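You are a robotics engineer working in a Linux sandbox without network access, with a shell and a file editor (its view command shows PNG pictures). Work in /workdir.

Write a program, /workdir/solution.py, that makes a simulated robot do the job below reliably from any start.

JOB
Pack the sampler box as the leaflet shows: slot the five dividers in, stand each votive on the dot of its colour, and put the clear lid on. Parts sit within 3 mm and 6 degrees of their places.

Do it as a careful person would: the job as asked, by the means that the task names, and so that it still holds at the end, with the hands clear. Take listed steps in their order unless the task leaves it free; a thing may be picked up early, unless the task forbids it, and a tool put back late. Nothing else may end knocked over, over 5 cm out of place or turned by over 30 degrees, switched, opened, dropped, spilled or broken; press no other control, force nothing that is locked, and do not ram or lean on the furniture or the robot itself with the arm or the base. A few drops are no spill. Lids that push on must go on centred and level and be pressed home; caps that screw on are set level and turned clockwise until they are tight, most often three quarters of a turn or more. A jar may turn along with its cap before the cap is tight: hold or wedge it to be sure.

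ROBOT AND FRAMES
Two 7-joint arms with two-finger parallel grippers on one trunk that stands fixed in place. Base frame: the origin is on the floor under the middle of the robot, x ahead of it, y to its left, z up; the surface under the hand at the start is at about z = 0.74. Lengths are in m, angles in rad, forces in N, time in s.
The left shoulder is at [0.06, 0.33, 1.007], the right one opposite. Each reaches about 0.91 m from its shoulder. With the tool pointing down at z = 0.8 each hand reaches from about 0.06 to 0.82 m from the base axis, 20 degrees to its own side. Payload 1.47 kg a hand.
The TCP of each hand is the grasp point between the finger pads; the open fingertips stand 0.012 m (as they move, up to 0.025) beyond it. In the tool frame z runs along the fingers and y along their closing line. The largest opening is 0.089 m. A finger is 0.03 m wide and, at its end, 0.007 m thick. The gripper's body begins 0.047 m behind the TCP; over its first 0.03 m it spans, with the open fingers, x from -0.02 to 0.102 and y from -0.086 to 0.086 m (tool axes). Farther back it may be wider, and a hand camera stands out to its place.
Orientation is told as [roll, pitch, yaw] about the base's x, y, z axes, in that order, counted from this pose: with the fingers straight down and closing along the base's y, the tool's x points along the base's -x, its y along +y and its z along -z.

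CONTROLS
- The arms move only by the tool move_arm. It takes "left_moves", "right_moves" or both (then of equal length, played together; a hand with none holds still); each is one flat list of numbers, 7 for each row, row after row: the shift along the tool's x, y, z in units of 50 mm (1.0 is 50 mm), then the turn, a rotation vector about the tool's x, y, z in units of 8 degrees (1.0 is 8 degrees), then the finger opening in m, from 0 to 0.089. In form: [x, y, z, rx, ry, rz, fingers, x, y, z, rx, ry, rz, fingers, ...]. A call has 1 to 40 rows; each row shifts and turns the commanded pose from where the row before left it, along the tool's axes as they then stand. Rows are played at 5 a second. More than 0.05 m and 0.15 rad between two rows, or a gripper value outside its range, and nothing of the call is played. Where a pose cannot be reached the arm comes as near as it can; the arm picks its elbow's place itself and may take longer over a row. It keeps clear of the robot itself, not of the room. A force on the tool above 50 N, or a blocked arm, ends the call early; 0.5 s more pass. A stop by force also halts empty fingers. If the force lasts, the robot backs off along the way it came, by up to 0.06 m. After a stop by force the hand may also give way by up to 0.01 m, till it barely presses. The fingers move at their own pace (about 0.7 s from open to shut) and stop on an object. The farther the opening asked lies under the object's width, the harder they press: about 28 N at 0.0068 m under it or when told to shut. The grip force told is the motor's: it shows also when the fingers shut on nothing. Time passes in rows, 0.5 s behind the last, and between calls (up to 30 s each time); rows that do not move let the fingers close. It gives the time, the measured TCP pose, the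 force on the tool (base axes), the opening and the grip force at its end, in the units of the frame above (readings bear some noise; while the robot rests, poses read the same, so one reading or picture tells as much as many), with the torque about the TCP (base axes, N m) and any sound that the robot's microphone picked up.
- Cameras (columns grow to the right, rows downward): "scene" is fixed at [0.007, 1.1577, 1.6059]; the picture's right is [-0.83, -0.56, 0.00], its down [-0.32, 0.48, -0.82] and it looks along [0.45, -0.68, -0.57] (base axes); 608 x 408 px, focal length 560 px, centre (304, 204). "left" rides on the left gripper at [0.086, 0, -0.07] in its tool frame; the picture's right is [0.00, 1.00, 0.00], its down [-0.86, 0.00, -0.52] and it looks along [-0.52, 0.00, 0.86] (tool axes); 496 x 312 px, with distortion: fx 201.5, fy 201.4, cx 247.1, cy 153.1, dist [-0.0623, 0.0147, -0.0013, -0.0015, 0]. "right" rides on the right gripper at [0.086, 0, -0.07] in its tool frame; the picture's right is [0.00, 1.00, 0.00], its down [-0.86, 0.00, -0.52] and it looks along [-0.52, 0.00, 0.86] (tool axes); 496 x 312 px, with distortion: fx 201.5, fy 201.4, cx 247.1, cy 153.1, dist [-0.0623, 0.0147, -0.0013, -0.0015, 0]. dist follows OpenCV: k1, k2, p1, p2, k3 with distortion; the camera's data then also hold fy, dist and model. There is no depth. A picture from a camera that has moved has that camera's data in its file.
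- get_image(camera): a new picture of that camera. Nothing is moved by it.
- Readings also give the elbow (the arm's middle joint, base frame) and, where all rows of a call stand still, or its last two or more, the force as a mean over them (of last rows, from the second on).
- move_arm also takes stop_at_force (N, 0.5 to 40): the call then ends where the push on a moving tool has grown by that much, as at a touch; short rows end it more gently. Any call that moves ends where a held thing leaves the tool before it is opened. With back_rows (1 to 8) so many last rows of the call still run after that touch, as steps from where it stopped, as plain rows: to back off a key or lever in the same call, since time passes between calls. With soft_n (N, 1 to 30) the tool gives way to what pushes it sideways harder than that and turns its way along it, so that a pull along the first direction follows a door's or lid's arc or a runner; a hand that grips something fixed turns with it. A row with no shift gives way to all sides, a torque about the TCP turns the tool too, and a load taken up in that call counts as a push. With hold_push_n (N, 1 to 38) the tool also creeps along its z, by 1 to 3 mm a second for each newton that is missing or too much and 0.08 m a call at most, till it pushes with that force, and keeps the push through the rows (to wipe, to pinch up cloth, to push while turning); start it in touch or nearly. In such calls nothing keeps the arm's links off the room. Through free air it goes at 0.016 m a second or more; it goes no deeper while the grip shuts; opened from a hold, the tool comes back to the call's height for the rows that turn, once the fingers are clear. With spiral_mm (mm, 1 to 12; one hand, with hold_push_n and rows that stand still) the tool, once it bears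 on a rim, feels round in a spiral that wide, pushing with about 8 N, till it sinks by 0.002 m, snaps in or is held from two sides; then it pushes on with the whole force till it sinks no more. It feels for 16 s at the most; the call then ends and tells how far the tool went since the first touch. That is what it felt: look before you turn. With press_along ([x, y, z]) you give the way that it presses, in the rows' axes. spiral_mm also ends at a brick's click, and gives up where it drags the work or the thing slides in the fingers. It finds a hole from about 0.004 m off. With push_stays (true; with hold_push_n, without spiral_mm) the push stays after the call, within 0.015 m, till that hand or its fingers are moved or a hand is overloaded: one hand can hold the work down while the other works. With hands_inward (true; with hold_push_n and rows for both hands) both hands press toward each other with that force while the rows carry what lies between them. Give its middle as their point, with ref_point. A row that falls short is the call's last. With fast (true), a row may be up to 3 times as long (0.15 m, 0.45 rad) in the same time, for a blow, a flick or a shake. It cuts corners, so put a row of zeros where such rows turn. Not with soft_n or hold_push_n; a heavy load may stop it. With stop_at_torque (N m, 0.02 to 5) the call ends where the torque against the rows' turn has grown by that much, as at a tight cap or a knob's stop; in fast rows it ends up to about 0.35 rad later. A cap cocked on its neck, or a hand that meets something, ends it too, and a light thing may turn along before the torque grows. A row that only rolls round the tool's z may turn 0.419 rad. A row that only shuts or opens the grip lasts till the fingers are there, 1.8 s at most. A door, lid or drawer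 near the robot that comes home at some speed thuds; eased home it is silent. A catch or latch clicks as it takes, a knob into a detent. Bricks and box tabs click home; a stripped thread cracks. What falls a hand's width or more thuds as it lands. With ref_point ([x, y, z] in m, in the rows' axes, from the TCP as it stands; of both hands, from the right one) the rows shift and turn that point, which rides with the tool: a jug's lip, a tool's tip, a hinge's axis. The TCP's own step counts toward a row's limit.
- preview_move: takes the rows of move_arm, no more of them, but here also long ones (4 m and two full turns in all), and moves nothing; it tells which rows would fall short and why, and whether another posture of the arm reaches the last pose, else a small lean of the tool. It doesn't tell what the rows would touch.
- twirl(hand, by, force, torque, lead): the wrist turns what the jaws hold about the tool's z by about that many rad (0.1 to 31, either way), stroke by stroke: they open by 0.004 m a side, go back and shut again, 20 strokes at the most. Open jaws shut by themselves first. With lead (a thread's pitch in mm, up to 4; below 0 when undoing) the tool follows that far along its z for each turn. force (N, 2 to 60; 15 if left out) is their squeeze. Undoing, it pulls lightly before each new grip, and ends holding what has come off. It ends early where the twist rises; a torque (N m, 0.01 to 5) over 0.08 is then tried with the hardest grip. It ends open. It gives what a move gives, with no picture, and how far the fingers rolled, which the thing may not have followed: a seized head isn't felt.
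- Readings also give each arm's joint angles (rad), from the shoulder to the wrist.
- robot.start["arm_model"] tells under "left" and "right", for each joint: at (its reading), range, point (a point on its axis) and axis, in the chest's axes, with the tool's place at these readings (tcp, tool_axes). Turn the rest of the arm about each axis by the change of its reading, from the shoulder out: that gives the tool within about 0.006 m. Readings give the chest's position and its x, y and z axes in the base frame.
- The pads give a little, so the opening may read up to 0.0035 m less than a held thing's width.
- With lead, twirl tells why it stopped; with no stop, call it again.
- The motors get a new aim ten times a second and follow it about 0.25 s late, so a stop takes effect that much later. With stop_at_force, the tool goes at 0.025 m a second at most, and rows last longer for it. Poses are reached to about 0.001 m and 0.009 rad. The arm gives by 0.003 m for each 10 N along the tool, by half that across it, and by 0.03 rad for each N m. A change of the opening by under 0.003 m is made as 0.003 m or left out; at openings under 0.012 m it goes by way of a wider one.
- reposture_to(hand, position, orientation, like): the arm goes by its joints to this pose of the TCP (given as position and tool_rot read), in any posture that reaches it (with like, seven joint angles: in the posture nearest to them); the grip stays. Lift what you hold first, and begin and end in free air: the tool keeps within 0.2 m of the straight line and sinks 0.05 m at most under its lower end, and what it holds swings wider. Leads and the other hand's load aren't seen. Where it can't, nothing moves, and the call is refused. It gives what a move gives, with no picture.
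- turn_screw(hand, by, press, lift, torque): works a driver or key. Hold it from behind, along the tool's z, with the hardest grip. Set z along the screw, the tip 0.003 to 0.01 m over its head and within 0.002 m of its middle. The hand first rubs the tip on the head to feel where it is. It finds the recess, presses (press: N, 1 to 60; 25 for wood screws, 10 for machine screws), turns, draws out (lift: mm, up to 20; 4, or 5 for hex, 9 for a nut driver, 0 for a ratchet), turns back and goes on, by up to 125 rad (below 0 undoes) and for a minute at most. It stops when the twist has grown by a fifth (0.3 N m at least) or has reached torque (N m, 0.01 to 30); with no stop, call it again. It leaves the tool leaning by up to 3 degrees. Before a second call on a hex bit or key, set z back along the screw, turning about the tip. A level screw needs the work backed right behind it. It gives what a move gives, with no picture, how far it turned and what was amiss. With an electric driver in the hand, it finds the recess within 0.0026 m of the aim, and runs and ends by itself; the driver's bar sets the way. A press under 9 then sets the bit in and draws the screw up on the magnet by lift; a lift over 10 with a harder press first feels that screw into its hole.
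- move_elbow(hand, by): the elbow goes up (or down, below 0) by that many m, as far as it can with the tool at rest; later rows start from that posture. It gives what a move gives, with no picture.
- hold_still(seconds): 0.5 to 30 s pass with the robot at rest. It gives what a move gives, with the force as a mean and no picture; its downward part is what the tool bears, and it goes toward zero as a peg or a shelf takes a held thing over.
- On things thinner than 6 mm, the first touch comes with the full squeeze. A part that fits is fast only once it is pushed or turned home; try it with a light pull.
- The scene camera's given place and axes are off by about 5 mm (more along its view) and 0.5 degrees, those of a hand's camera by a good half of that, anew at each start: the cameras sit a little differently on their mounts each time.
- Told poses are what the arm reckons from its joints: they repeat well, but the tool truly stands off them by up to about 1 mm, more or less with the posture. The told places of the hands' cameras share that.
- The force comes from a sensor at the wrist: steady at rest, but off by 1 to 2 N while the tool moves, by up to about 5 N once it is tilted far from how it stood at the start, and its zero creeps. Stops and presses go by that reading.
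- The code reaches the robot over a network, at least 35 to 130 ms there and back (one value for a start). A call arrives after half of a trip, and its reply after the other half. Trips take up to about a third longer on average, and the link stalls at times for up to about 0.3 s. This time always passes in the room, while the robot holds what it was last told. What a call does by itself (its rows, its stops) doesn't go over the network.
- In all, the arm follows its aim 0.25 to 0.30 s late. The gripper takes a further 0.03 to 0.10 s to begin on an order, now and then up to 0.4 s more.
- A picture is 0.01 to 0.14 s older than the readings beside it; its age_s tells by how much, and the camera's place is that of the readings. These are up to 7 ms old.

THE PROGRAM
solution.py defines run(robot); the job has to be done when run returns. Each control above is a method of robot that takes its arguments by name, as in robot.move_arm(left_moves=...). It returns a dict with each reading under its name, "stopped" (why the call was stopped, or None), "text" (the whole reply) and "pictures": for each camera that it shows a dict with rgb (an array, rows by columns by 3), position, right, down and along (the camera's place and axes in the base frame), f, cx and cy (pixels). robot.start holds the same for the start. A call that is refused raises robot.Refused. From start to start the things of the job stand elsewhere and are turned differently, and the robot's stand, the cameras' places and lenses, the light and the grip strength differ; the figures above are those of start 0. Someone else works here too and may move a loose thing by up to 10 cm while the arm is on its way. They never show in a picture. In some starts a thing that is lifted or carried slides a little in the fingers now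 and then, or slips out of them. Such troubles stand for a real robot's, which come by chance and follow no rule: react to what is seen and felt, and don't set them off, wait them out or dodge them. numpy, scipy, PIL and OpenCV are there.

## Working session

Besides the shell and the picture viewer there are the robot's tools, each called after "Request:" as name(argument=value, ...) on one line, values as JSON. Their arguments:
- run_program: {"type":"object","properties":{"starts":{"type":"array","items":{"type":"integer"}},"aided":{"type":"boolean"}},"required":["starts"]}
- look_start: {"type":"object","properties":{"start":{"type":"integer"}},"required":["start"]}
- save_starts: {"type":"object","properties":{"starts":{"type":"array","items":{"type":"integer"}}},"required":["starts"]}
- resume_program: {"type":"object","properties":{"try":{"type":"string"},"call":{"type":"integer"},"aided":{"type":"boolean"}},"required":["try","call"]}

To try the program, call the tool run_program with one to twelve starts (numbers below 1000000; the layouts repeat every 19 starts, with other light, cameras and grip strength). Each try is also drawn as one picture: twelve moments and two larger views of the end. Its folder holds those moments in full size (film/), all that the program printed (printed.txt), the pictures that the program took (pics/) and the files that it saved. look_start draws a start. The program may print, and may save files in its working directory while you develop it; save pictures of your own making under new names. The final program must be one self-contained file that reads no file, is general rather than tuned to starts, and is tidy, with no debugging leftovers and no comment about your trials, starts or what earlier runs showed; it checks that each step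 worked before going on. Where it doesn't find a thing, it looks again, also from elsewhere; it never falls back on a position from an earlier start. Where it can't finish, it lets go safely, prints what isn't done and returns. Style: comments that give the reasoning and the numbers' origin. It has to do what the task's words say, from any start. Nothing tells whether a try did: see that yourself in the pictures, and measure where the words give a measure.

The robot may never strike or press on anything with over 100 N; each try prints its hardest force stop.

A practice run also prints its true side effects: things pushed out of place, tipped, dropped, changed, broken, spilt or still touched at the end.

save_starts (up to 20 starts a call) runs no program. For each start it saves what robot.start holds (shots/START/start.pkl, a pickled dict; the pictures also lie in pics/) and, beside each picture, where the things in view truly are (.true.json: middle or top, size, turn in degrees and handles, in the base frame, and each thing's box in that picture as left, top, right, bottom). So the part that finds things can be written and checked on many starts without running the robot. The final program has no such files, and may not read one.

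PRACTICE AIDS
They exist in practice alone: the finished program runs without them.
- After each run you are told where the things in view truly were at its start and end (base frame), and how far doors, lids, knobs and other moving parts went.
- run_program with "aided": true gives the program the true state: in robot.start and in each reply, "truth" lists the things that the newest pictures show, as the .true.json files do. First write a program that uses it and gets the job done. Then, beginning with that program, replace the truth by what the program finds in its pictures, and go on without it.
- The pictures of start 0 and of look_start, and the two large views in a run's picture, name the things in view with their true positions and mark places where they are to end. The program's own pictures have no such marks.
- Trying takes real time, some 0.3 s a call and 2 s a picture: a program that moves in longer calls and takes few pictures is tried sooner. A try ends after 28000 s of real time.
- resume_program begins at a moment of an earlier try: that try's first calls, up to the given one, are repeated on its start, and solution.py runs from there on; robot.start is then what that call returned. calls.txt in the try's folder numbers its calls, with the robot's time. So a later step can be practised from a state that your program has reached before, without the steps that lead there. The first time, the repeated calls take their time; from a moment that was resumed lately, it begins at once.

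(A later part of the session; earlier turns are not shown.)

```bash
cd /workdir/dev; wc -l parts/*; cat parts/70_job.py
```

```text
   224 parts/10_head.py
   249 parts/20_view.py
   247 parts/30_box.py
   178 parts/40_votive.py
   135 parts/45_lid.py
   259 parts/50_arm.py
   383 parts/60_scene.py
   652 parts/70_job.py
  2327 total
# ------------------------------------------------------------------------- the job
# A packed votive stands 22 mm above the dividers, so the fingers may cover 17 mm of it.
BOX_REACH = 0.017
# Between packed votives the fingers have room to open by 3 mm a side only.
NARROW, ROOMY = 2 * VOTIVE_RADIUS + 0.006, 2 * VOTIVE_RADIUS + 0.012
# A toppled votive is held 5 mm nearer to the tips, which keeps leaning fingers off the table.
TIP_HOLD = 0.005
EDGE_OPENING = DIVIDER_HIGH + 0.008        # for taking a fallen divider by its edges
FACE_WIDTHS, EDGE_WIDTHS = (0.0012, 0.005), (0.02, DIVIDER_HIGH + 0.004)      # as the fingers read them
MEETING = (0.42, 0.0, 0.90)       # where the hands meet: between the arms, over the bare table
HELD_DIVIDER = [0.001, 0.0003, 1e-6, 0.003, 0.01]         # its play between the pads: y, z, three turns
SLOTTED_DIVIDER = [0.001, 0.0004, 0.002, 1e-6, 0.02, 0.003]       # and in its grooves: x as well
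MOST_TRIES = 12                   # for one step; a toppled votive takes three without any trouble
MOST_TROUBLES = 3                 # with one grip
LEAST_GAP = 0.0018                # the arm reaches a pose to about 1 mm

# The giver's pose at the fallen divider; the taker's and the divider's where the hands meet.
Handover = collections.namedtuple("Handover", "giver grasp taker pinch_at meeting")


def pinch(tilt, depth):
    """The place and the axis, in the tool's frame, of something round held between the pads.

    The pads' middle lies on the axis, depth under the top. The thing is tilted about
    the closing line; above 0 the camera is on the upper side.
    """
    axis = np.array([np.sin(tilt), 0.0, -np.cos(tilt)])
    return PADS + depth * axis, axis


def pinch_depth(tilt, reach):
    """The depth for pinch at which the fingers' lowest corner is reach under the top."""
    return reach - 0.009 * np.cos(tilt) - 0.015 * abs(np.sin(tilt))


def votive_hold(colour, tilt, depth, beyond=0.0):
    """A pinched votive in the tool's frame, its axis this far beyond the pads' middle."""
    top, axis = pinch(tilt, depth)
    return Votive(colour, top - axis * VOTIVE_HIGH / 2 + beyond * unit(UP - axis * axis[2]), axis)


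def divider_hold():
    """A divider held by its faces, in the middle.

    Tilted by 9 degrees, the camera stands 10 mm short of a short divider's end and sees
    it as one sharp edge; of a long one it sees a notch from above.
    """
    top, axis = pinch(0.16, pinch_depth(0.16, 0.015))
    return Pose(top, axes_along(axis, (1.0, 0.0, 0.0)))


def divider_load(length, hold, widths=FACE_WIDTHS):
    return Load(hold, divider_hull(hold, length), widths)


def way_out(tool):
    """The direction nearest to straight up in which the open fingers pass what is between them."""
    return unit(UP - tool.R[:, 1] * tool.R[2, 1])


class Job(Scene):
    """The steps. Each may be begun anew after a Trouble, with or without a load in the hand."""

    def __init__(self, robot):
        super().__init__(robot)
        self.places = []          # how the votive in hand may be set down on the table, as Votives
        self.surveyed = False
        self.lid_home = None      # where the lid was first taken
        self.reviewed = False     # whether all votives have been measured since the box was last touched

    # ---- taking and letting go
    def close_on(self, arm, grasp, load, slack=0.003):
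        """From just over the grasp: go down to within slack of it, shut the fingers, check the width."""
        arm.feel(grasp, 5)
        short_by = arm.pose.inverse() @ grasp.p
        if np.linalg.norm(short_by) > slack:
            raise Trouble("the fingers met something on the way down")
        opening = arm.opening
        if not load.widths[0] < arm.grip(0.0) < load.widths[1]:
            arm.grip(opening)
            raise Trouble("the fingers did not find the part")
        load.hold = load.hold.shifted(short_by * [1, 0, 1])       # the fingers centre it along y
        arm.load, load.taken_at = load, arm.aim

    def take(self, arm, grasp, load, clear_at, slack=0.003):
        out = way_out(grasp)
        arm.move(grasp.shifted(out * clear_at))
        self.close_on(arm, grasp, load, slack)
        arm.move(grasp.shifted(out * (clear_at + 0.015)), step=0.012)
        arm.check_load()

    def let_go(self, arm, opening, rise):
        arm.grip(opening)
        arm.load = None
        arm.move(arm.aim.shifted(way_out(arm.aim) * rise), step=0.02)

    def put_back(self):
        """Set the load down where it was taken."""
        arm = self.use(self.carrier)
        load, out = arm.load, way_out(arm.load.taken_at)
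        self.travel(arm, load.taken_at.shifted(0.045 * out))
        arm.feel(load.taken_at.shifted(-0.003 * out), 4)
        self.let_go(arm, load.widths[1] + 0.004, 0.06)

    def recover(self):
        """See whether the load is still there, and back out upward."""
        arm = self.working
        if arm.load and arm.grip(0.0) < arm.load.widths[0]:
            if self.lid_in_hand:      # what has slipped out is first sought under the hand
                self.lid = (arm.pose @ arm.load.hold).at_height(BOARD + LID_HIGH)
            elif isinstance(arm.load.hold, Votive):
                colour, place = arm.load.hold.colour, np.r_[arm.pose.p[:2], BOARD + VOTIVE_HIGH / 2]
                if not self.votive_near(colour, place, 0.04):
                    self.votives.append(Votive(colour, place))
            else:
                self.dividers = []
            arm.load = None
            D('LOST', P(arm.pose))
        if arm.load:
            arm.load.troubles += 1
        out = way_out(arm.aim)
        arm.move(arm.aim.shifted(out * (arm.lifted(arm.aim).p[2] - arm.aim.p[2]) / out[2]), step=0.015)

    # ---- the dividers
    def take_divider(self, divider, length):
        load = divider_load(length, divider_hold())

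        def grasp_at(pose):
            return min((pose @ Pose(R=turn_z(half)) @ load.hold.inverse() for half in (0, np.pi)),
                       key=lambda tool: abs(arm.twist(tool) + 0.3))

        arm = self.use(self.nearer_arms(divider.p)[0])
        arm.opening = 0.007       # leaves 2 mm to the divider, and as much to the lid beside the rack
        self.travel(arm, grasp_at(divider).shifted(0.05 * UP) @ Pose([(length - SHORT) / 2, 0.0, 0.0]))
        self.dividers = [item for item in self.dividers if item[0] is not divider]
        divider, fit = measure_divider(arm.look(), divider, length, [0.003, 0.003, 1e-4, 1e-6, 1e-6, 0.03])
        D('rack', P(divider), F(fit))
        if fit.support < 0.6:     # bare ground supports less than half of a divider's edges
            self.dividers = []
            raise Trouble("the divider is no longer where it was")
        self.take(arm, grasp_at(divider), load, 0.045, 0.005)     # a fallen one may lie beside it

    def plan_handover(self, divider, length):
        """How to take this fallen divider by its edges and hand it over: a Handover.

        The hands form a V, each leaning by 45 degrees from its own side. They are 65 mm
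        apart along the divider, which leaves 25 mm between their bodies.
        """
        room = Room(self.obstacles(), 0.0, EDGE_OPENING)          # the tips may touch the ground
        along, hold = divider.R[:, 0], divider_hold()
        down, plans = -unit(UP - along * along[2]), []
        for (giver, taker), x, camera, yaw in itertools.product(
                itertools.permutations(self.arms), np.linspace(-1, 1, 26) * (length / 2 - 0.006),
                (-1, 1), (0.0, -0.8, 0.8)):
            middle = divider @ [x, 0.0, -DIVIDER_HIGH / 2]
            depth = np.max((divider_hull(divider, length) - middle) @ down) + 0.003
            grasp = Pose(middle + (depth - tip_reach(EDGE_OPENING)) * down, axes_along(down, camera * along))
            side = np.sign(giver.shoulder[1])
            meeting = Pose(MEETING, turn_z(yaw) @ axes_along(unit(np.array([0, -side, 1])), (side, 0, 0)))
            off_middle = np.sign(x) * min(abs(x) - 0.065, 0.0)
            pinch_at = taker.handier(meeting @ Pose([off_middle, 0, 0]), hold) @ hold.inverse()
            offer = meeting @ divider.inverse() @ grasp
            if giver.reaches(grasp) and giver.reaches(offer) and taker.reaches(pinch_at):
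                gap = room.gap(grasp)
                if gap > -0.003:      # the blocks round the fingers' links are that generous
                    merit = min(gap, 0.005) - 0.02 * abs(abs(x) - 0.065) - 0.002 * abs(yaw)
                    plans.append((merit, Handover(giver, grasp, taker, pinch_at, meeting)))
        if not plans:
            raise Trouble("the fallen divider can't be taken where it lies")
        return max(plans, key=lambda plan: plan[0])[1]

    def stand_divider(self, length):
        """A flat divider's faces can't be pinched, so one hand holds it up for the other."""
        self.find_lid()           # it stands close to the rack
        divider = self.find_fallen_divider(length)
        giver, grasp, taker, pinch_at, meeting = self.plan_handover(divider, length)
        D('handover', giver.side, P(grasp), P(meeting), P(pinch_at))
        by_edges = divider_load(length, grasp.inverse() @ divider, EDGE_WIDTHS)
        by_faces = divider_load(length, pinch_at.inverse() @ meeting)
        by_edges.troubles = by_faces.troubles = MOST_TROUBLES     # neither grip will do for the box
        places = (taker.handier(flat_pose(*spot[:2], np.pi / 2, TABLE + DIVIDER_HIGH), by_faces.hold)
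                  for spot in self.bare_spots(giver, -0.05, length - 0.04))
        place = next((place for place in places if taker.reaches(place @ by_faces.hold.inverse())), None)
        if not place:
            raise Trouble("there is no place to stand the divider")
        self.use(giver).opening = EDGE_OPENING
        self.travel(giver, grasp.shifted(0.06 * UP))
        self.take(giver, grasp, by_edges, 0.04, 0.0055)
        offer = meeting @ by_edges.hold.inverse()
        # It is carried level, since its far end would dip if the hand leaned while it turns.
        self.travel(giver, Pose(offer.p, turn_between(offer.R[:, 2], -UP) @ offer.R))
        giver.move(offer)
        giver.check_load()
        self.working, taker.opening = taker, 0.02
        self.travel(taker, pinch_at.shifted(0.04 * way_out(pinch_at)))
        self.close_on(taker, pinch_at, by_faces)
        by_faces.taken_at = place @ by_faces.hold.inverse()
        self.dividers.append((place, length))
        self.working = giver
        self.let_go(giver, EDGE_OPENING + 0.01, 0.06)
        self.put_back()

    def insert_divider(self, index):
        arm, length = self.use(self.carrier), SLOTS[index][2]
        hold = arm.load.hold

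        def slot():
            return arm.handier(slot_pose(self.box, index), hold)

        self.travel(arm, (slot() @ hold.inverse()).shifted(UP * (DIVIDER_HIGH + 0.014)))
        for look in range(6):
            arm.check_load()
            view = arm.look()
            # A long divider shows only a notch, which tells its place less surely than the
            # rack's picture did; it is gone by after a jam.
            if length == SHORT or arm.load.troubles:
                held, _ = measure_divider(view, view.tool @ arm.load.hold, length, [0.001, *HELD_DIVIDER])
            else:
                held, _ = fit_divider([view], view.tool @ arm.load.hold, length, [1e-6, *HELD_DIVIDER])
            hold = view.tool.inverse() @ held
            self.find_box(view, [divider_hull(held, length)])
            ends = slot().inverse() @ (held @ np.array([[-length / 2, 0, 0], [length / 2, 0, 0]]))
            D('held', P(hold), F(_), 'rel', P(slot().inverse() @ held))
            # The grooves' funnels catch 1.3 mm to either side, and less lengthwise.
            if look and abs(ends[:, 0].mean()) < 0.0006 and np.abs(ends[:, 1]).max() < 0.0009:
                break
            arm.move((slot() @ hold.inverse()).shifted(UP * (DIVIDER_HIGH + 0.007)))
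        seat = slot() @ hold.inverse()
        for _ in range(2):        # a funnel that has to nudge the box ends the first push
            touched = arm.feel(arm.aim.at_height(seat.p[2] - 0.006), 6, 0.003) or arm.force[2] > 3
            arm.check_load()
            proud = arm.pose.p[2] - seat.p[2]
            D('inserted', P(slot().inverse() @ arm.pose @ hold), arm.reading[arm.side + '_force'], arm.reading[arm.side + '_wrist_torque'])
            if proud < 0.020:
                break
        if 0.008 < proud < 0.020:     # with one end caught it has tipped in the fingers: take it anew
            arm.load.troubles += MOST_TROUBLES
        if not touched or proud > 0.008:
            raise Trouble("the divider did not go home")
        self.let_go(arm, 0.016, 0.05)

    def check_divider(self, index):
        """Seen from the side, a divider that stands proud or askew misses its model."""
        length = SLOTS[index][2]
        pose = slot = slot_pose(self.box, index)
        for view in self.side_views(slot, 0.2, 1.0):
            self.find_box(view, [divider_hull(slot, length)])
            slot = slot_pose(self.box, index)
            pose, fit = max((fit_divider([view], slot.shifted(rise * UP), length, SLOTTED_DIVIDER)
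                             for rise in (0.0, 0.006)), key=lambda pair: pair[1].count)
            D('seat', P(slot.inverse() @ pose), F(fit))
            if fit.support > 0.6 and np.linalg.norm(pose.p - slot.p) < 0.0025:
                self.slotted.add(index)
                return
        self.dividers.append((pose, length))
        raise Trouble("the divider does not sit in its slot")

    def slot_divider(self, index):
        length = SLOTS[index][2]
        if not self.carrier:
            divider = self.find_divider(length)
            if not divider:
                return self.stand_divider(length)
            self.take_divider(divider, length)
        self.insert_divider(index)
        self.check_divider(index)

    # ---- the votives
    def best_pose(self, arm, hold, votive, room):
        """(gap, pose): the roomiest pose in reach at which the held votive is this one."""
        best, in_tool = (-np.inf, -np.inf, None), hold.frame.inverse()
        for spin in np.radians(np.arange(0, 360, 3)):
            tool = votive.frame @ Pose(R=turn_z(spin)) @ in_tool
            if tool.R[2, 2] > -0.3 or abs(tool.R[2, 1]) > 0.5:
                continue
            if arm.reaches(tool) and arm.reaches(tool.shifted(0.085 * way_out(tool))):
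                gap = room.gap(tool)
                turning = np.linalg.norm(arm.aim.step_to(tool)[3:]) + abs(arm.twist(tool))
                merit = min(gap, 0.007) - 0.0002 * turning - 0.004 * abs(tool.R[2, 1])
                best = max(best, (merit, gap, tool), key=lambda item: item[0])
        return best[1:]
< truncated lines 291-361 >
...index).middle)
        apart = {votive: np.linalg.norm(votive.middle - first.middle) for votive in self.votives}
        wanted = [votive for votive in apart if votive.colour == colour or apart[votive] < 0.12]
        wanted.sort(key=lambda votive: (votive.colour != colour, apart[votive]))
        for seen in self.votives_at(self.on_dot(index)) + wanted:
            votive = self.votive_near(seen.colour, seen.middle, 0.02)     # each look renews the list
            if votive and not votive.sure:
                votive = self.inspect(votive)
            if not votive:
                continue
            plan = self.plan_direct(votive, index) if votive.colour == colour else None
            if plan := plan or self.plan_aside(votive):
                return votive, *plan
        raise Trouble(f"the {colour} votive can't be taken where it is")

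    def take_votive(self, index):
        self.places = []
        votive, arm, hold = self.choose_votive(index)
        self.use(arm).opening = self.opening_for(votive)
        gap, grasp = self.best_pose(arm, hold, votive, self.room_at(votive, arm.opening))
        D('plan', arm.side, V(votive), 'hold', V(hold), 'gap %.1f' % (gap * 1e3))
        if not grasp:
            raise Trouble("the votive is out of reach")
        self.travel(arm, grasp.shifted(0.085 * way_out(grasp)))
        view = arm.look()
        self.note_votives(view, Chart(votive.middle - 0.14, votive.middle + 0.14, 0.0025))
        votive = self.votive_near(votive.colour, votive.middle, 0.008)
        if not (votive and votive.sure):
            raise Trouble("the votive is no longer where it was")
        votive.sure = False       # if the grasp fails, it has to be looked at anew
        seen = votive
        # One picture tells the height to about 2 mm, which is enough to tell what it stands on.
        rise = min([FLOOR] if self.in_box(votive.middle) else [TABLE, BOARD],
                   key=lambda z: abs(z - votive.foot[2])) - votive.foot[2]
        D('near', V(votive), 'rise %.1f' % (rise * 1e3))
        if votive.upright and 0.0001 < abs(rise) < 0.003:         # fit it again, at that level
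            clear = in_front(view, votive, self.votives + self.packed())
            fitted, _ = fit_votive([clear], votive.shifted(rise * UP), KNOWN_LEVEL, 0.003)
            votive = Votive(votive.colour, fitted.middle)
        gap, grasp = self.best_pose(arm, hold, votive, self.room_at(seen, arm.opening))
        if gap < LEAST_GAP / 2:
            raise Trouble("there is no longer room round the votive")
        self.travel(arm, grasp.shifted(0.085 * way_out(grasp)))
        self.take(arm, grasp, Load(hold, hold.hull(), (0.031, 0.041)), 0.045)
        self.votives.remove(seen)

    def see_held_votive(self, arm):
        """A picture, and the votive in the tool's frame. Its depth hardly shows in the picture."""
        arm.check_load()
        view = arm.look()
        as_taken = arm.load.hold.moved(view.tool)
        held, fit = fit_votive([view], as_taken, KNOWN_LEVEL, 0.005)
        D('held', V(held.moved(view.tool.inverse())), F(fit))
        if fit.support < 0.65:    # it may have slid or turned between the pads
            slid, better = fit_votive([view], as_taken, [0.004, 0.004, 0.003, 0.15, 0.15], 0.008)
            D('slid', V(slid.moved(view.tool.inverse())), F(better))
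            if better.support > max(fit.support + 0.2, 0.5):
                held = slid
            elif fit.support < 0.4:
                turned, better = fit_any_votive([view], as_taken)
                D('turned', V(turned.moved(view.tool.inverse())), F(better))
                held = turned if better.support > 0.75 else as_taken
        return view, held.moved(view.tool.inverse())

    def lower(self, arm, tool, place):
        """Set the held votive down as the Votive place, with the tool at about this pose."""
        arm.feel(tool.shifted(-0.004 * UP), 4)
        arm.check_load()
        D('lowered', P(tool.inverse() @ arm.pose), arm.reading[arm.side + '_force'])
        proud = arm.pose.p[2] - tool.p[2]
        if proud > VOTIVE_HIGH - 0.010:       # only another votive is that high
            self.votives.append(place)
        if proud > 0.012:
            raise Trouble("the votive met something on the way down")

    def set_votive_in(self, index):
        """True if the held votive could be stood in its cell."""
        arm = self.use(self.carrier)
        hold = arm.load.hold
        for look in range(3):
            room = Room(self.obstacles(), BOARD, NARROW)
            gap, tool = self.best_pose(arm, hold.shifted(arm.miss), self.on_dot(index), room)
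            D('place gap %.1f' % (gap * 1e3))
            if gap < LEAST_GAP * 0.7 or self.votives_at(self.on_dot(index)):
                return False
            self.travel(arm, tool.shifted(UP * (OVER_ALL - FLOOR)))
            if look < 2:
                view, hold = self.see_held_votive(arm)
                self.find_box(view, [hold.moved(view.tool).hull()])
        self.lower(arm, tool, self.on_dot(index))
        self.let_go(arm, NARROW, 0.085)
        self.votives.append(self.on_dot(index))
        view = arm.look()
        self.find_box(view)
        miss = self.check_votive([view], index, self.votives.pop(), 0.0018)
        if np.linalg.norm(miss) < 0.004:      # most of one miss is chance, so a quarter is taken
            arm.miss += tool.R.T @ miss / 4
        D('miss', arm.side, np.round(arm.miss * 1e3, 1))
        return True

    def set_votive_aside(self):
        arm = self.use(self.carrier)
        if not self.places:
            self.note_places(arm)
        votive, tool = next(self.set_down_poses(arm, arm.load.hold, self.places), (None, None))
        if not votive:
            raise Trouble("there is no place to set the votive down")
        D('aside', V(votive))
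        self.travel(arm, arm.lifted(tool))
        _, hold = self.see_held_votive(arm)
        votive, tool = next(self.set_down_poses(arm, hold, [votive, *self.places], None, 0.0), (votive, tool))
        self.travel(arm, tool.shifted(0.03 * UP))
        self.lower(arm, tool, votive)
        self.let_go(arm, ROOMY, 0.06)
        self.votives.append(votive)

    def check_votive(self, views, index, guess, tolerance):
        """Count the cell as filled if its votive stands on the dot, else the votive as loose.

        Gives how far it was seen to miss the dot.
        """
        self.filled.pop(index, None)
        votive, fit = fit_top([in_front(view, guess, self.votives) for view in views], guess)
        miss = votive.middle - self.on_dot(index).middle
        D('check', index, V(votive.moved(self.box.inverse())), F(fit), 'off %.1f' % (np.linalg.norm(miss) * 1e3))
        votive.sure = fit.support > 0.55
        if votive.sure and np.linalg.norm(miss) < tolerance:
            self.filled[index] = votive.moved(self.box.inverse())
        else:
            self.votives.append(votive)
        return miss * votive.sure

    def review_box(self):
        """Measure all packed votives again from two sides, and the lid if it is on."""
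        views = []
        for view in self.close_views(self.box @ (FLOOR * UP), 0.25, (-1.2, 1.2)):
            self.find_box(view, [knob_hull(self.seated_lid)] * self.closed)
            views.append(view)
        if not views:
            raise Trouble("the box is out of the arm's reach")
        self.reviewed = True
        if self.closed:
            self.check_lid(views)
            views = [view.without([knob_hull(self.lid)]) for view in views]
        for index, votive in list(self.filled.items()):
            self.check_votive(views, index, votive.moved(self.box), 0.0028 if self.closed else 0.0023)

    def stand_votive(self, index):
        """A far or toppled votive is first set down on the table, and then taken anew."""
        self.reviewed = False
        if not self.carrier:
            self.take_votive(index)
        if self.carrier.load.hold.colour != CELLS[index][1] or not self.set_votive_in(index):
            self.set_votive_aside()

    # ---- the lid
    def take_lid(self):
        self.find_lid()
        self.lid_home = self.lid_home or self.lid
        room = Room(self.obstacles(but=self.lid), BOARD, 0.04)
        plans = []
        tilts, spins = np.radians([0, 8, 16, 24]), np.radians(np.arange(0, 360, 10))
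        for arm, tilt, spin in itertools.product(self.arms, tilts, spins):
            top, axis = pinch(tilt, pinch_depth(tilt, 0.019))
            hold = Pose(top - KNOB_HIGH * axis, axes_along(axis) @ turn_z(spin))
            grasp, seat = self.lid @ hold.inverse(), arm.handier(self.seated_lid, hold) @ hold.inverse()
            if all(arm.reaches(pose) and arm.reaches(pose.shifted(0.08 * UP)) and room.gap(pose) > 0.003
                   for pose in (grasp, seat)):
                cost = 10 * tilt + abs(np.cos(spin)) + 0.3 * (abs(arm.twist(grasp)) + abs(arm.twist(seat)))
                plans.append((cost, arm, hold))
        if not plans:
            raise Trouble("the lid is out of reach")
        _, arm, hold = min(plans, key=lambda plan: plan[0])
        self.use(arm).opening = 0.04
        self.travel(arm, (self.lid @ hold.inverse()).shifted(0.07 * UP))
        lid, fit = fit_lid([arm.look()], self.lid, [0.003, 0.003, 0.0005, 1e-6, 1e-6, 0.02], (4, 3, 2))
        D('lid before', P(lid), F(fit), 'hold', P(hold))
        if fit.support < 0.45:
            raise Trouble("the lid is no longer where it was")
        self.closed = False
        self.take(arm, lid @ hold.inverse(), Load(hold, lid_hull(hold), (0.018, 0.028), LID_HAZE), 0.03)

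    def put_lid_on(self):
        if not self.carrier:
            self.take_lid()
            if self.in_box(self.lid.p, 0.1) and self.lid.p[2] > self.seated_lid.p[2] - 0.005:
                self.reviewed = False     # it lay on the box, so it may have struck the votives
                return
        arm = self.use(self.carrier)
        hold = arm.load.hold
        seat = arm.handier(self.seated_lid, hold)
        self.travel(arm, (seat @ hold.inverse()).shifted(UP * (OVER_ALL - LEDGE)))
        for look in range(7):
            arm.check_load()
            view = arm.look()
            held, _ = fit_held_lid(view, arm.load.hold)
            hold = view.tool.inverse() @ held
            self.find_box(view, [knob_hull(held)])
            seat = arm.handier(self.seated_lid, hold)
            corners = lid_hull(seat.inverse() @ held) - lid_hull(Pose())
            D('held lid', P(hold), F(_), 'rel', P(seat.inverse() @ held))
            if look and np.abs(corners[::2, :2]).max() < 0.0008:
                break
            arm.move((seat @ hold.inverse()).shifted(UP * (RIM - LEDGE + 0.005)), step=0.012)
        tool = seat @ hold.inverse()
        arm.feel(arm.aim.at_height(tool.p[2] - 0.012), 10, 0.003)
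        arm.check_load()
        D('lid down', P(tool.inverse() @ arm.pose), arm.reading[arm.side + '_force'], arm.reading[arm.side + '_wrist_torque'])
        if not -0.004 < arm.pose.p[2] - tool.p[2] < 0.005:
            raise Trouble("the lid did not go down over the rim")
        self.lid = seat
        self.let_go(arm, 0.04, 0.07)
        self.closed, self.reviewed = True, False

    def check_lid(self, views):
        """The outline may not show against a light table, but the knob does.

        With any part of the lid caught on the rim, the knob would stand 7 mm too high.
        """
        self.lid = self.seated_lid
        head, fit = fit_knob(views, self.lid @ (HEAD_HEIGHT * UP))
        D('lid on', np.round((self.lid.inverse() @ head - HEAD_HEIGHT * UP) * 1e3, 1), F(fit))
        if fit.support < 0.5 or np.linalg.norm(head - self.lid @ (HEAD_HEIGHT * UP)) > 0.003:
            self.closed = False
            raise Trouble("the lid does not sit on the box")

    def take_lid_off(self):
        if not self.carrier:
            self.take_lid()
        arm = self.carrier
        self.lid = arm.handier(self.lid_home, arm.load.hold)
        arm.load.taken_at = self.lid @ arm.load.hold.inverse()
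        self.put_back()

    # ---- all in order
    def survey(self):
        for view in itertools.islice(self.wide_views([self.left]), 3):
            self.note_votives(view, Chart(*WHOLE_TABLE, 0.0025))
        self.surveyed = True

    def next_step(self):
        """The leaflet's first step that is still open, as (what it does, method, arguments)."""
        if self.carrier and self.carrier.load.troubles >= MOST_TROUBLES:
            return "put a part back to take it anew", self.put_back, []
        for arm in self.arms:
            if arm.mount is TOLD_MOUNT:
                return f"measure the {arm.side} camera", self.calibrate, [arm]
            if not self.surveyed:
                return "look for the votives", self.survey, []
        for index in sorted(set(range(len(SLOTS))) - self.slotted):
            return f"slot in divider {index + 1}", self.slot_divider, [index]
        empty = sorted(set(range(len(CELLS))) - set(self.filled))
        if self.lid_in_hand and not self.reviewed or self.closed and empty:
            return "take the lid off again", self.take_lid_off, []
        if empty:
            index = empty[0]
            return f"stand votive {index + 1} ({CELLS[index][1]}) on its dot", self.stand_votive, [index]
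        if not self.reviewed:
            return "check the packed box", self.review_box, []
        return None if self.closed else ("put the lid on", self.put_lid_on, [])

    def work(self):
        """Take step after step. Gives the step that could not be done, if any."""
        for arm in self.arms:
            with contextlib.suppress(Trouble):
                arm.reposture(self.parking(arm))
        tries = collections.Counter()
        while step := self.next_step():
            name, method, arguments = step
            tries[name] += 1
            if tries[name] > MOST_TRIES:
                return name
            try:
                method(*arguments)
            except Trouble as trouble:
                print(f"{name}: {trouble}")
                with contextlib.suppress(Trouble):    # the next try begins by rising as well
                    self.recover()
        return None

    def leave(self):
        """Put back what is still held, and take the hands away."""
        for _ in range(MOST_TROUBLES):
            try:
                if self.carrier:
                    self.put_back()
                return self.park(self.working or self.left)
            except Trouble as trouble:
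                print(f"take the hands away: {trouble}")


def run(robot):
    job = Job(robot)
    failed = job.work()
    job.leave()
    if failed:
        print(f"Not finished: could not {failed}. Dividers in: {len(job.slotted)} of {len(SLOTS)}; "
              f"votives on their dots: {len(job.filled)} of {len(CELLS)}; "
              f"lid {'on' if job.closed else 'not on'}.")
    else:
        print("The box is packed and closed.")
```

```bash
cd /workdir/dev; sed -n 276,366p parts/70_job.py
```

```text
            if arm.reaches(tool) and arm.reaches(tool.shifted(0.085 * way_out(tool))):
                gap = room.gap(tool)
                turning = np.linalg.norm(arm.aim.step_to(tool)[3:]) + abs(arm.twist(tool))
                merit = min(gap, 0.007) - 0.0002 * turning - 0.004 * abs(tool.R[2, 1])
                best = max(best, (merit, gap, tool), key=lambda item: item[0])
        return best[1:]

    def on_dot(self, index):
        return Votive(CELLS[index][1], cell_point(self.box, index, FLOOR + VOTIVE_HIGH / 2))

    def opening_for(self, votive):
        return NARROW if self.in_box(votive.middle) else ROOMY

    def room_at(self, votive, opening, taken=None):
        """The boards are not mapped, so only a place that was seen bare counts as lower than they."""
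        bare = any(np.linalg.norm((votive.middle - spot)[:2]) < 0.015 for spot in self.bare)
        return Room(self.obstacles(but=taken or votive), TABLE if bare else BOARD, opening)

    def set_down_poses(self, arm, hold, places, taken=None, least_gap=0.004):
        """(votive, tool) for those places at which there is room, once the votive taken is gone."""
        for place in places:
            gap, tool = self.best_pose(arm, hold, place, self.room_at(place, ROOMY, taken))
            if gap > least_gap and not self.votives_at(place):
                yield Votive(hold.colour, place.middle, place.axis), tool

    def note_places(self, arm, taken=None):
        """A votive may stand on any bare spot. It may lie there only so that it can be stood later.

        For that it is taken with a lean of 35 degrees, which brings the fingers' sides to 5 mm
        from the table, and is stood with one of 55, which keeps the gripper above the box's rim.
        """
        spots = self.bare_spots(arm)
        standing = [Votive(None, spot + VOTIVE_HIGH / 2 * UP) for spot in spots]
        lying = [Votive(None, spot + FOOT_RADIUS * UP, axis) for spot in spots for axis in ring(12)]
        hold = votive_hold(None, np.radians(55), 0.012, TIP_HOLD)
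        self.places = standing + [
            place for arm in self.arms if next(self.set_down_poses(arm, hold, standing, taken), None)
            for place, _ in self.set_down_poses(arm, hold, lying, taken)]

    def plan_direct(self, votive, index):
        """(arm, hold) for a grasp that also fits in the cell, or None."""
        at_start = self.room_at(votive, self.opening_for(votive))
        in_box = Room(self.obstacles(but=votive), BOARD, NARROW)
        plans = []
        for tilt, arm in itertools.product(np.radians([0, 10, 20, -10]), self.arms):
            hold = votive_hold(votive.colour, tilt, pinch_depth(tilt, BOX_REACH))
            gap = self.best_pose(arm, hold, votive, at_start)[0]
            if gap > LEAST_GAP:
                gap = min(gap, self.best_pose(arm, hold, self.on_dot(index), in_box)[0])
            if gap > LEAST_GAP:   # room comes first, then a plain grasp, then keeping to one arm
                merit = min(gap, 0.0035) - 0.002 * abs(tilt) + 0.0006 * (arm is self.working)
                plans.append((merit, arm, hold))
        return max(plans, key=lambda plan: plan[0])[1:] if plans else None

    def plan_aside(self, votive):
        """(arm, hold) for a grasp with which the votive can be stood, or else laid, on the table."""
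        at_start = self.room_at(votive, self.opening_for(votive))
        plans = []
        depths = [0.010] if votive.upright else [0.022, 0.012, 0.034, 0.043]
        for arm, tilt, depth in itertools.product(self.arms, np.radians(np.r_[-40:150:10, 55]), depths):
            hold = votive_hold(votive.colour, tilt, depth, 0.0 if votive.upright else TIP_HOLD)
            gap = self.best_pose(arm, hold, votive, at_start)[0]
            if gap > LEAST_GAP:   # the left arm has no wall beside it
                plans.append((min(gap, 0.006) - 0.002 * abs(tilt) + 0.002 * (arm is self.left), arm, hold))
        plans.sort(key=lambda plan: -plan[0])
        if plans and not self.places:
            self.note_places(self.nearer_arms(votive.middle)[0], votive)
        for upright, (_, arm, hold) in itertools.product((True, False), plans):
            places = [place for place in self.places if place.upright == upright]
            if next(self.set_down_poses(arm, hold, places, votive), None):
                return arm, hold
        return None

    def choose_votive(self, index):
        """(votive, arm, hold): a votive for this cell, or else one that stands in its way."""
        colour = CELLS[index][1]
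        first = self.find_votive(colour, self.on_dot(index).middle)
        apart = {votive: np.linalg.norm(votive.middle - first.middle) for votive in self.votives}
        wanted = [votive for votive in apart if votive.colour == colour or apart[votive] < 0.12]
        wanted.sort(key=lambda votive: (votive.colour != colour, apart[votive]))
        for seen in self.votives_at(self.on_dot(index)) + wanted:
            votive = self.votive_near(seen.colour, seen.middle, 0.02)     # each look renews the list
            if votive and not votive.sure:
                votive = self.inspect(votive)
            if not votive:
                continue
            plan = self.plan_direct(votive, index) if votive.colour == colour else None
            if plan := plan or self.plan_aside(votive):
                return votive, *plan
        raise Trouble(f"the {colour} votive can't be taken where it is")
```

```bash
cd /workdir/runs/052_start546; wc -l calls.txt; tail -70 calls.txt | cut -c1-220; ls pics | tail -30
```

```text
417 calls.txt
348 757.1 s move_arm
349 757.1 s get_image
350 763.1 s move_arm
351 763.2 s get_image
352 773.9 s move_arm
353 774.0 s get_image
354 775.2 s move_arm
355 783.6 s move_arm
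356 783.7 s get_image
357 787.0 s move_elbow
358 791.1 s move_arm
359 791.2 s get_image
360 802.0 s move_arm
361 802.1 s get_image
362 803.2 s move_arm
363 811.7 s move_arm
364 811.8 s get_image
365 817.6 s move_arm
366 817.7 s get_image
367 827.6 s move_arm
368 827.6 s get_image
369 828.8 s move_arm
370 837.2 s move_arm
371 837.3 s get_image
372 840.3 s move_elbow
373 844.5 s move_arm
374 844.6 s get_image
375 854.8 s move_arm
376 854.8 s get_image
377 856.0 s move_arm
378 864.4 s move_arm
379 864.5 s get_image
380 870.6 s move_arm
381 870.7 s get_image
382 881.6 s move_arm
383 881.7 s get_image
384 882.9 s move_arm
385 891.3 s move_arm
386 891.4 s get_image
387 894.2 s move_elbow
388 898.4 s move_arm
389 898.5 s get_image
390 909.4 s move_arm
391 909.5 s get_image
392 910.7 s move_arm
393 919.1 s move_arm
394 919.2 s get_image
395 922.2 s move_elbow
396 926.4 s move_arm
397 926.5 s get_image
398 937.1 s move_arm
399 937.2 s get_image
400 938.5 s move_arm
401 947.0 s move_arm
402 947.0 s get_image
403 953.0 s move_arm
404 953.0 s get_image
405 963.6 s move_arm
406 963.7 s get_image
407 964.9 s move_arm
408 973.3 s move_arm
409 973.4 s get_image
410 976.6 s move_elbow
411 980.8 s move_arm
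412 980.9 s get_image
413 991.2 s move_arm
414 991.3 s get_image
415 992.5 s move_arm
416 999.7 s move_arm
417 1001.1 s reposture_to
429_left.json
429_left.png
431_left.json
431_left.png
434_left.json
434_left.png
437_left.json
437_left.png
440_left.json
440_left.png
442_left.json
442_left.png
445_left.json
445_left.png
448_left.json
448_left.png
451_left.json
451_left.png
454_left.json
454_left.png
456_left.json
456_left.png
458_left.json
458_left.png
461_left.json
461_left.png
464_left.json
464_left.png
467_left.json
467_left.png
```

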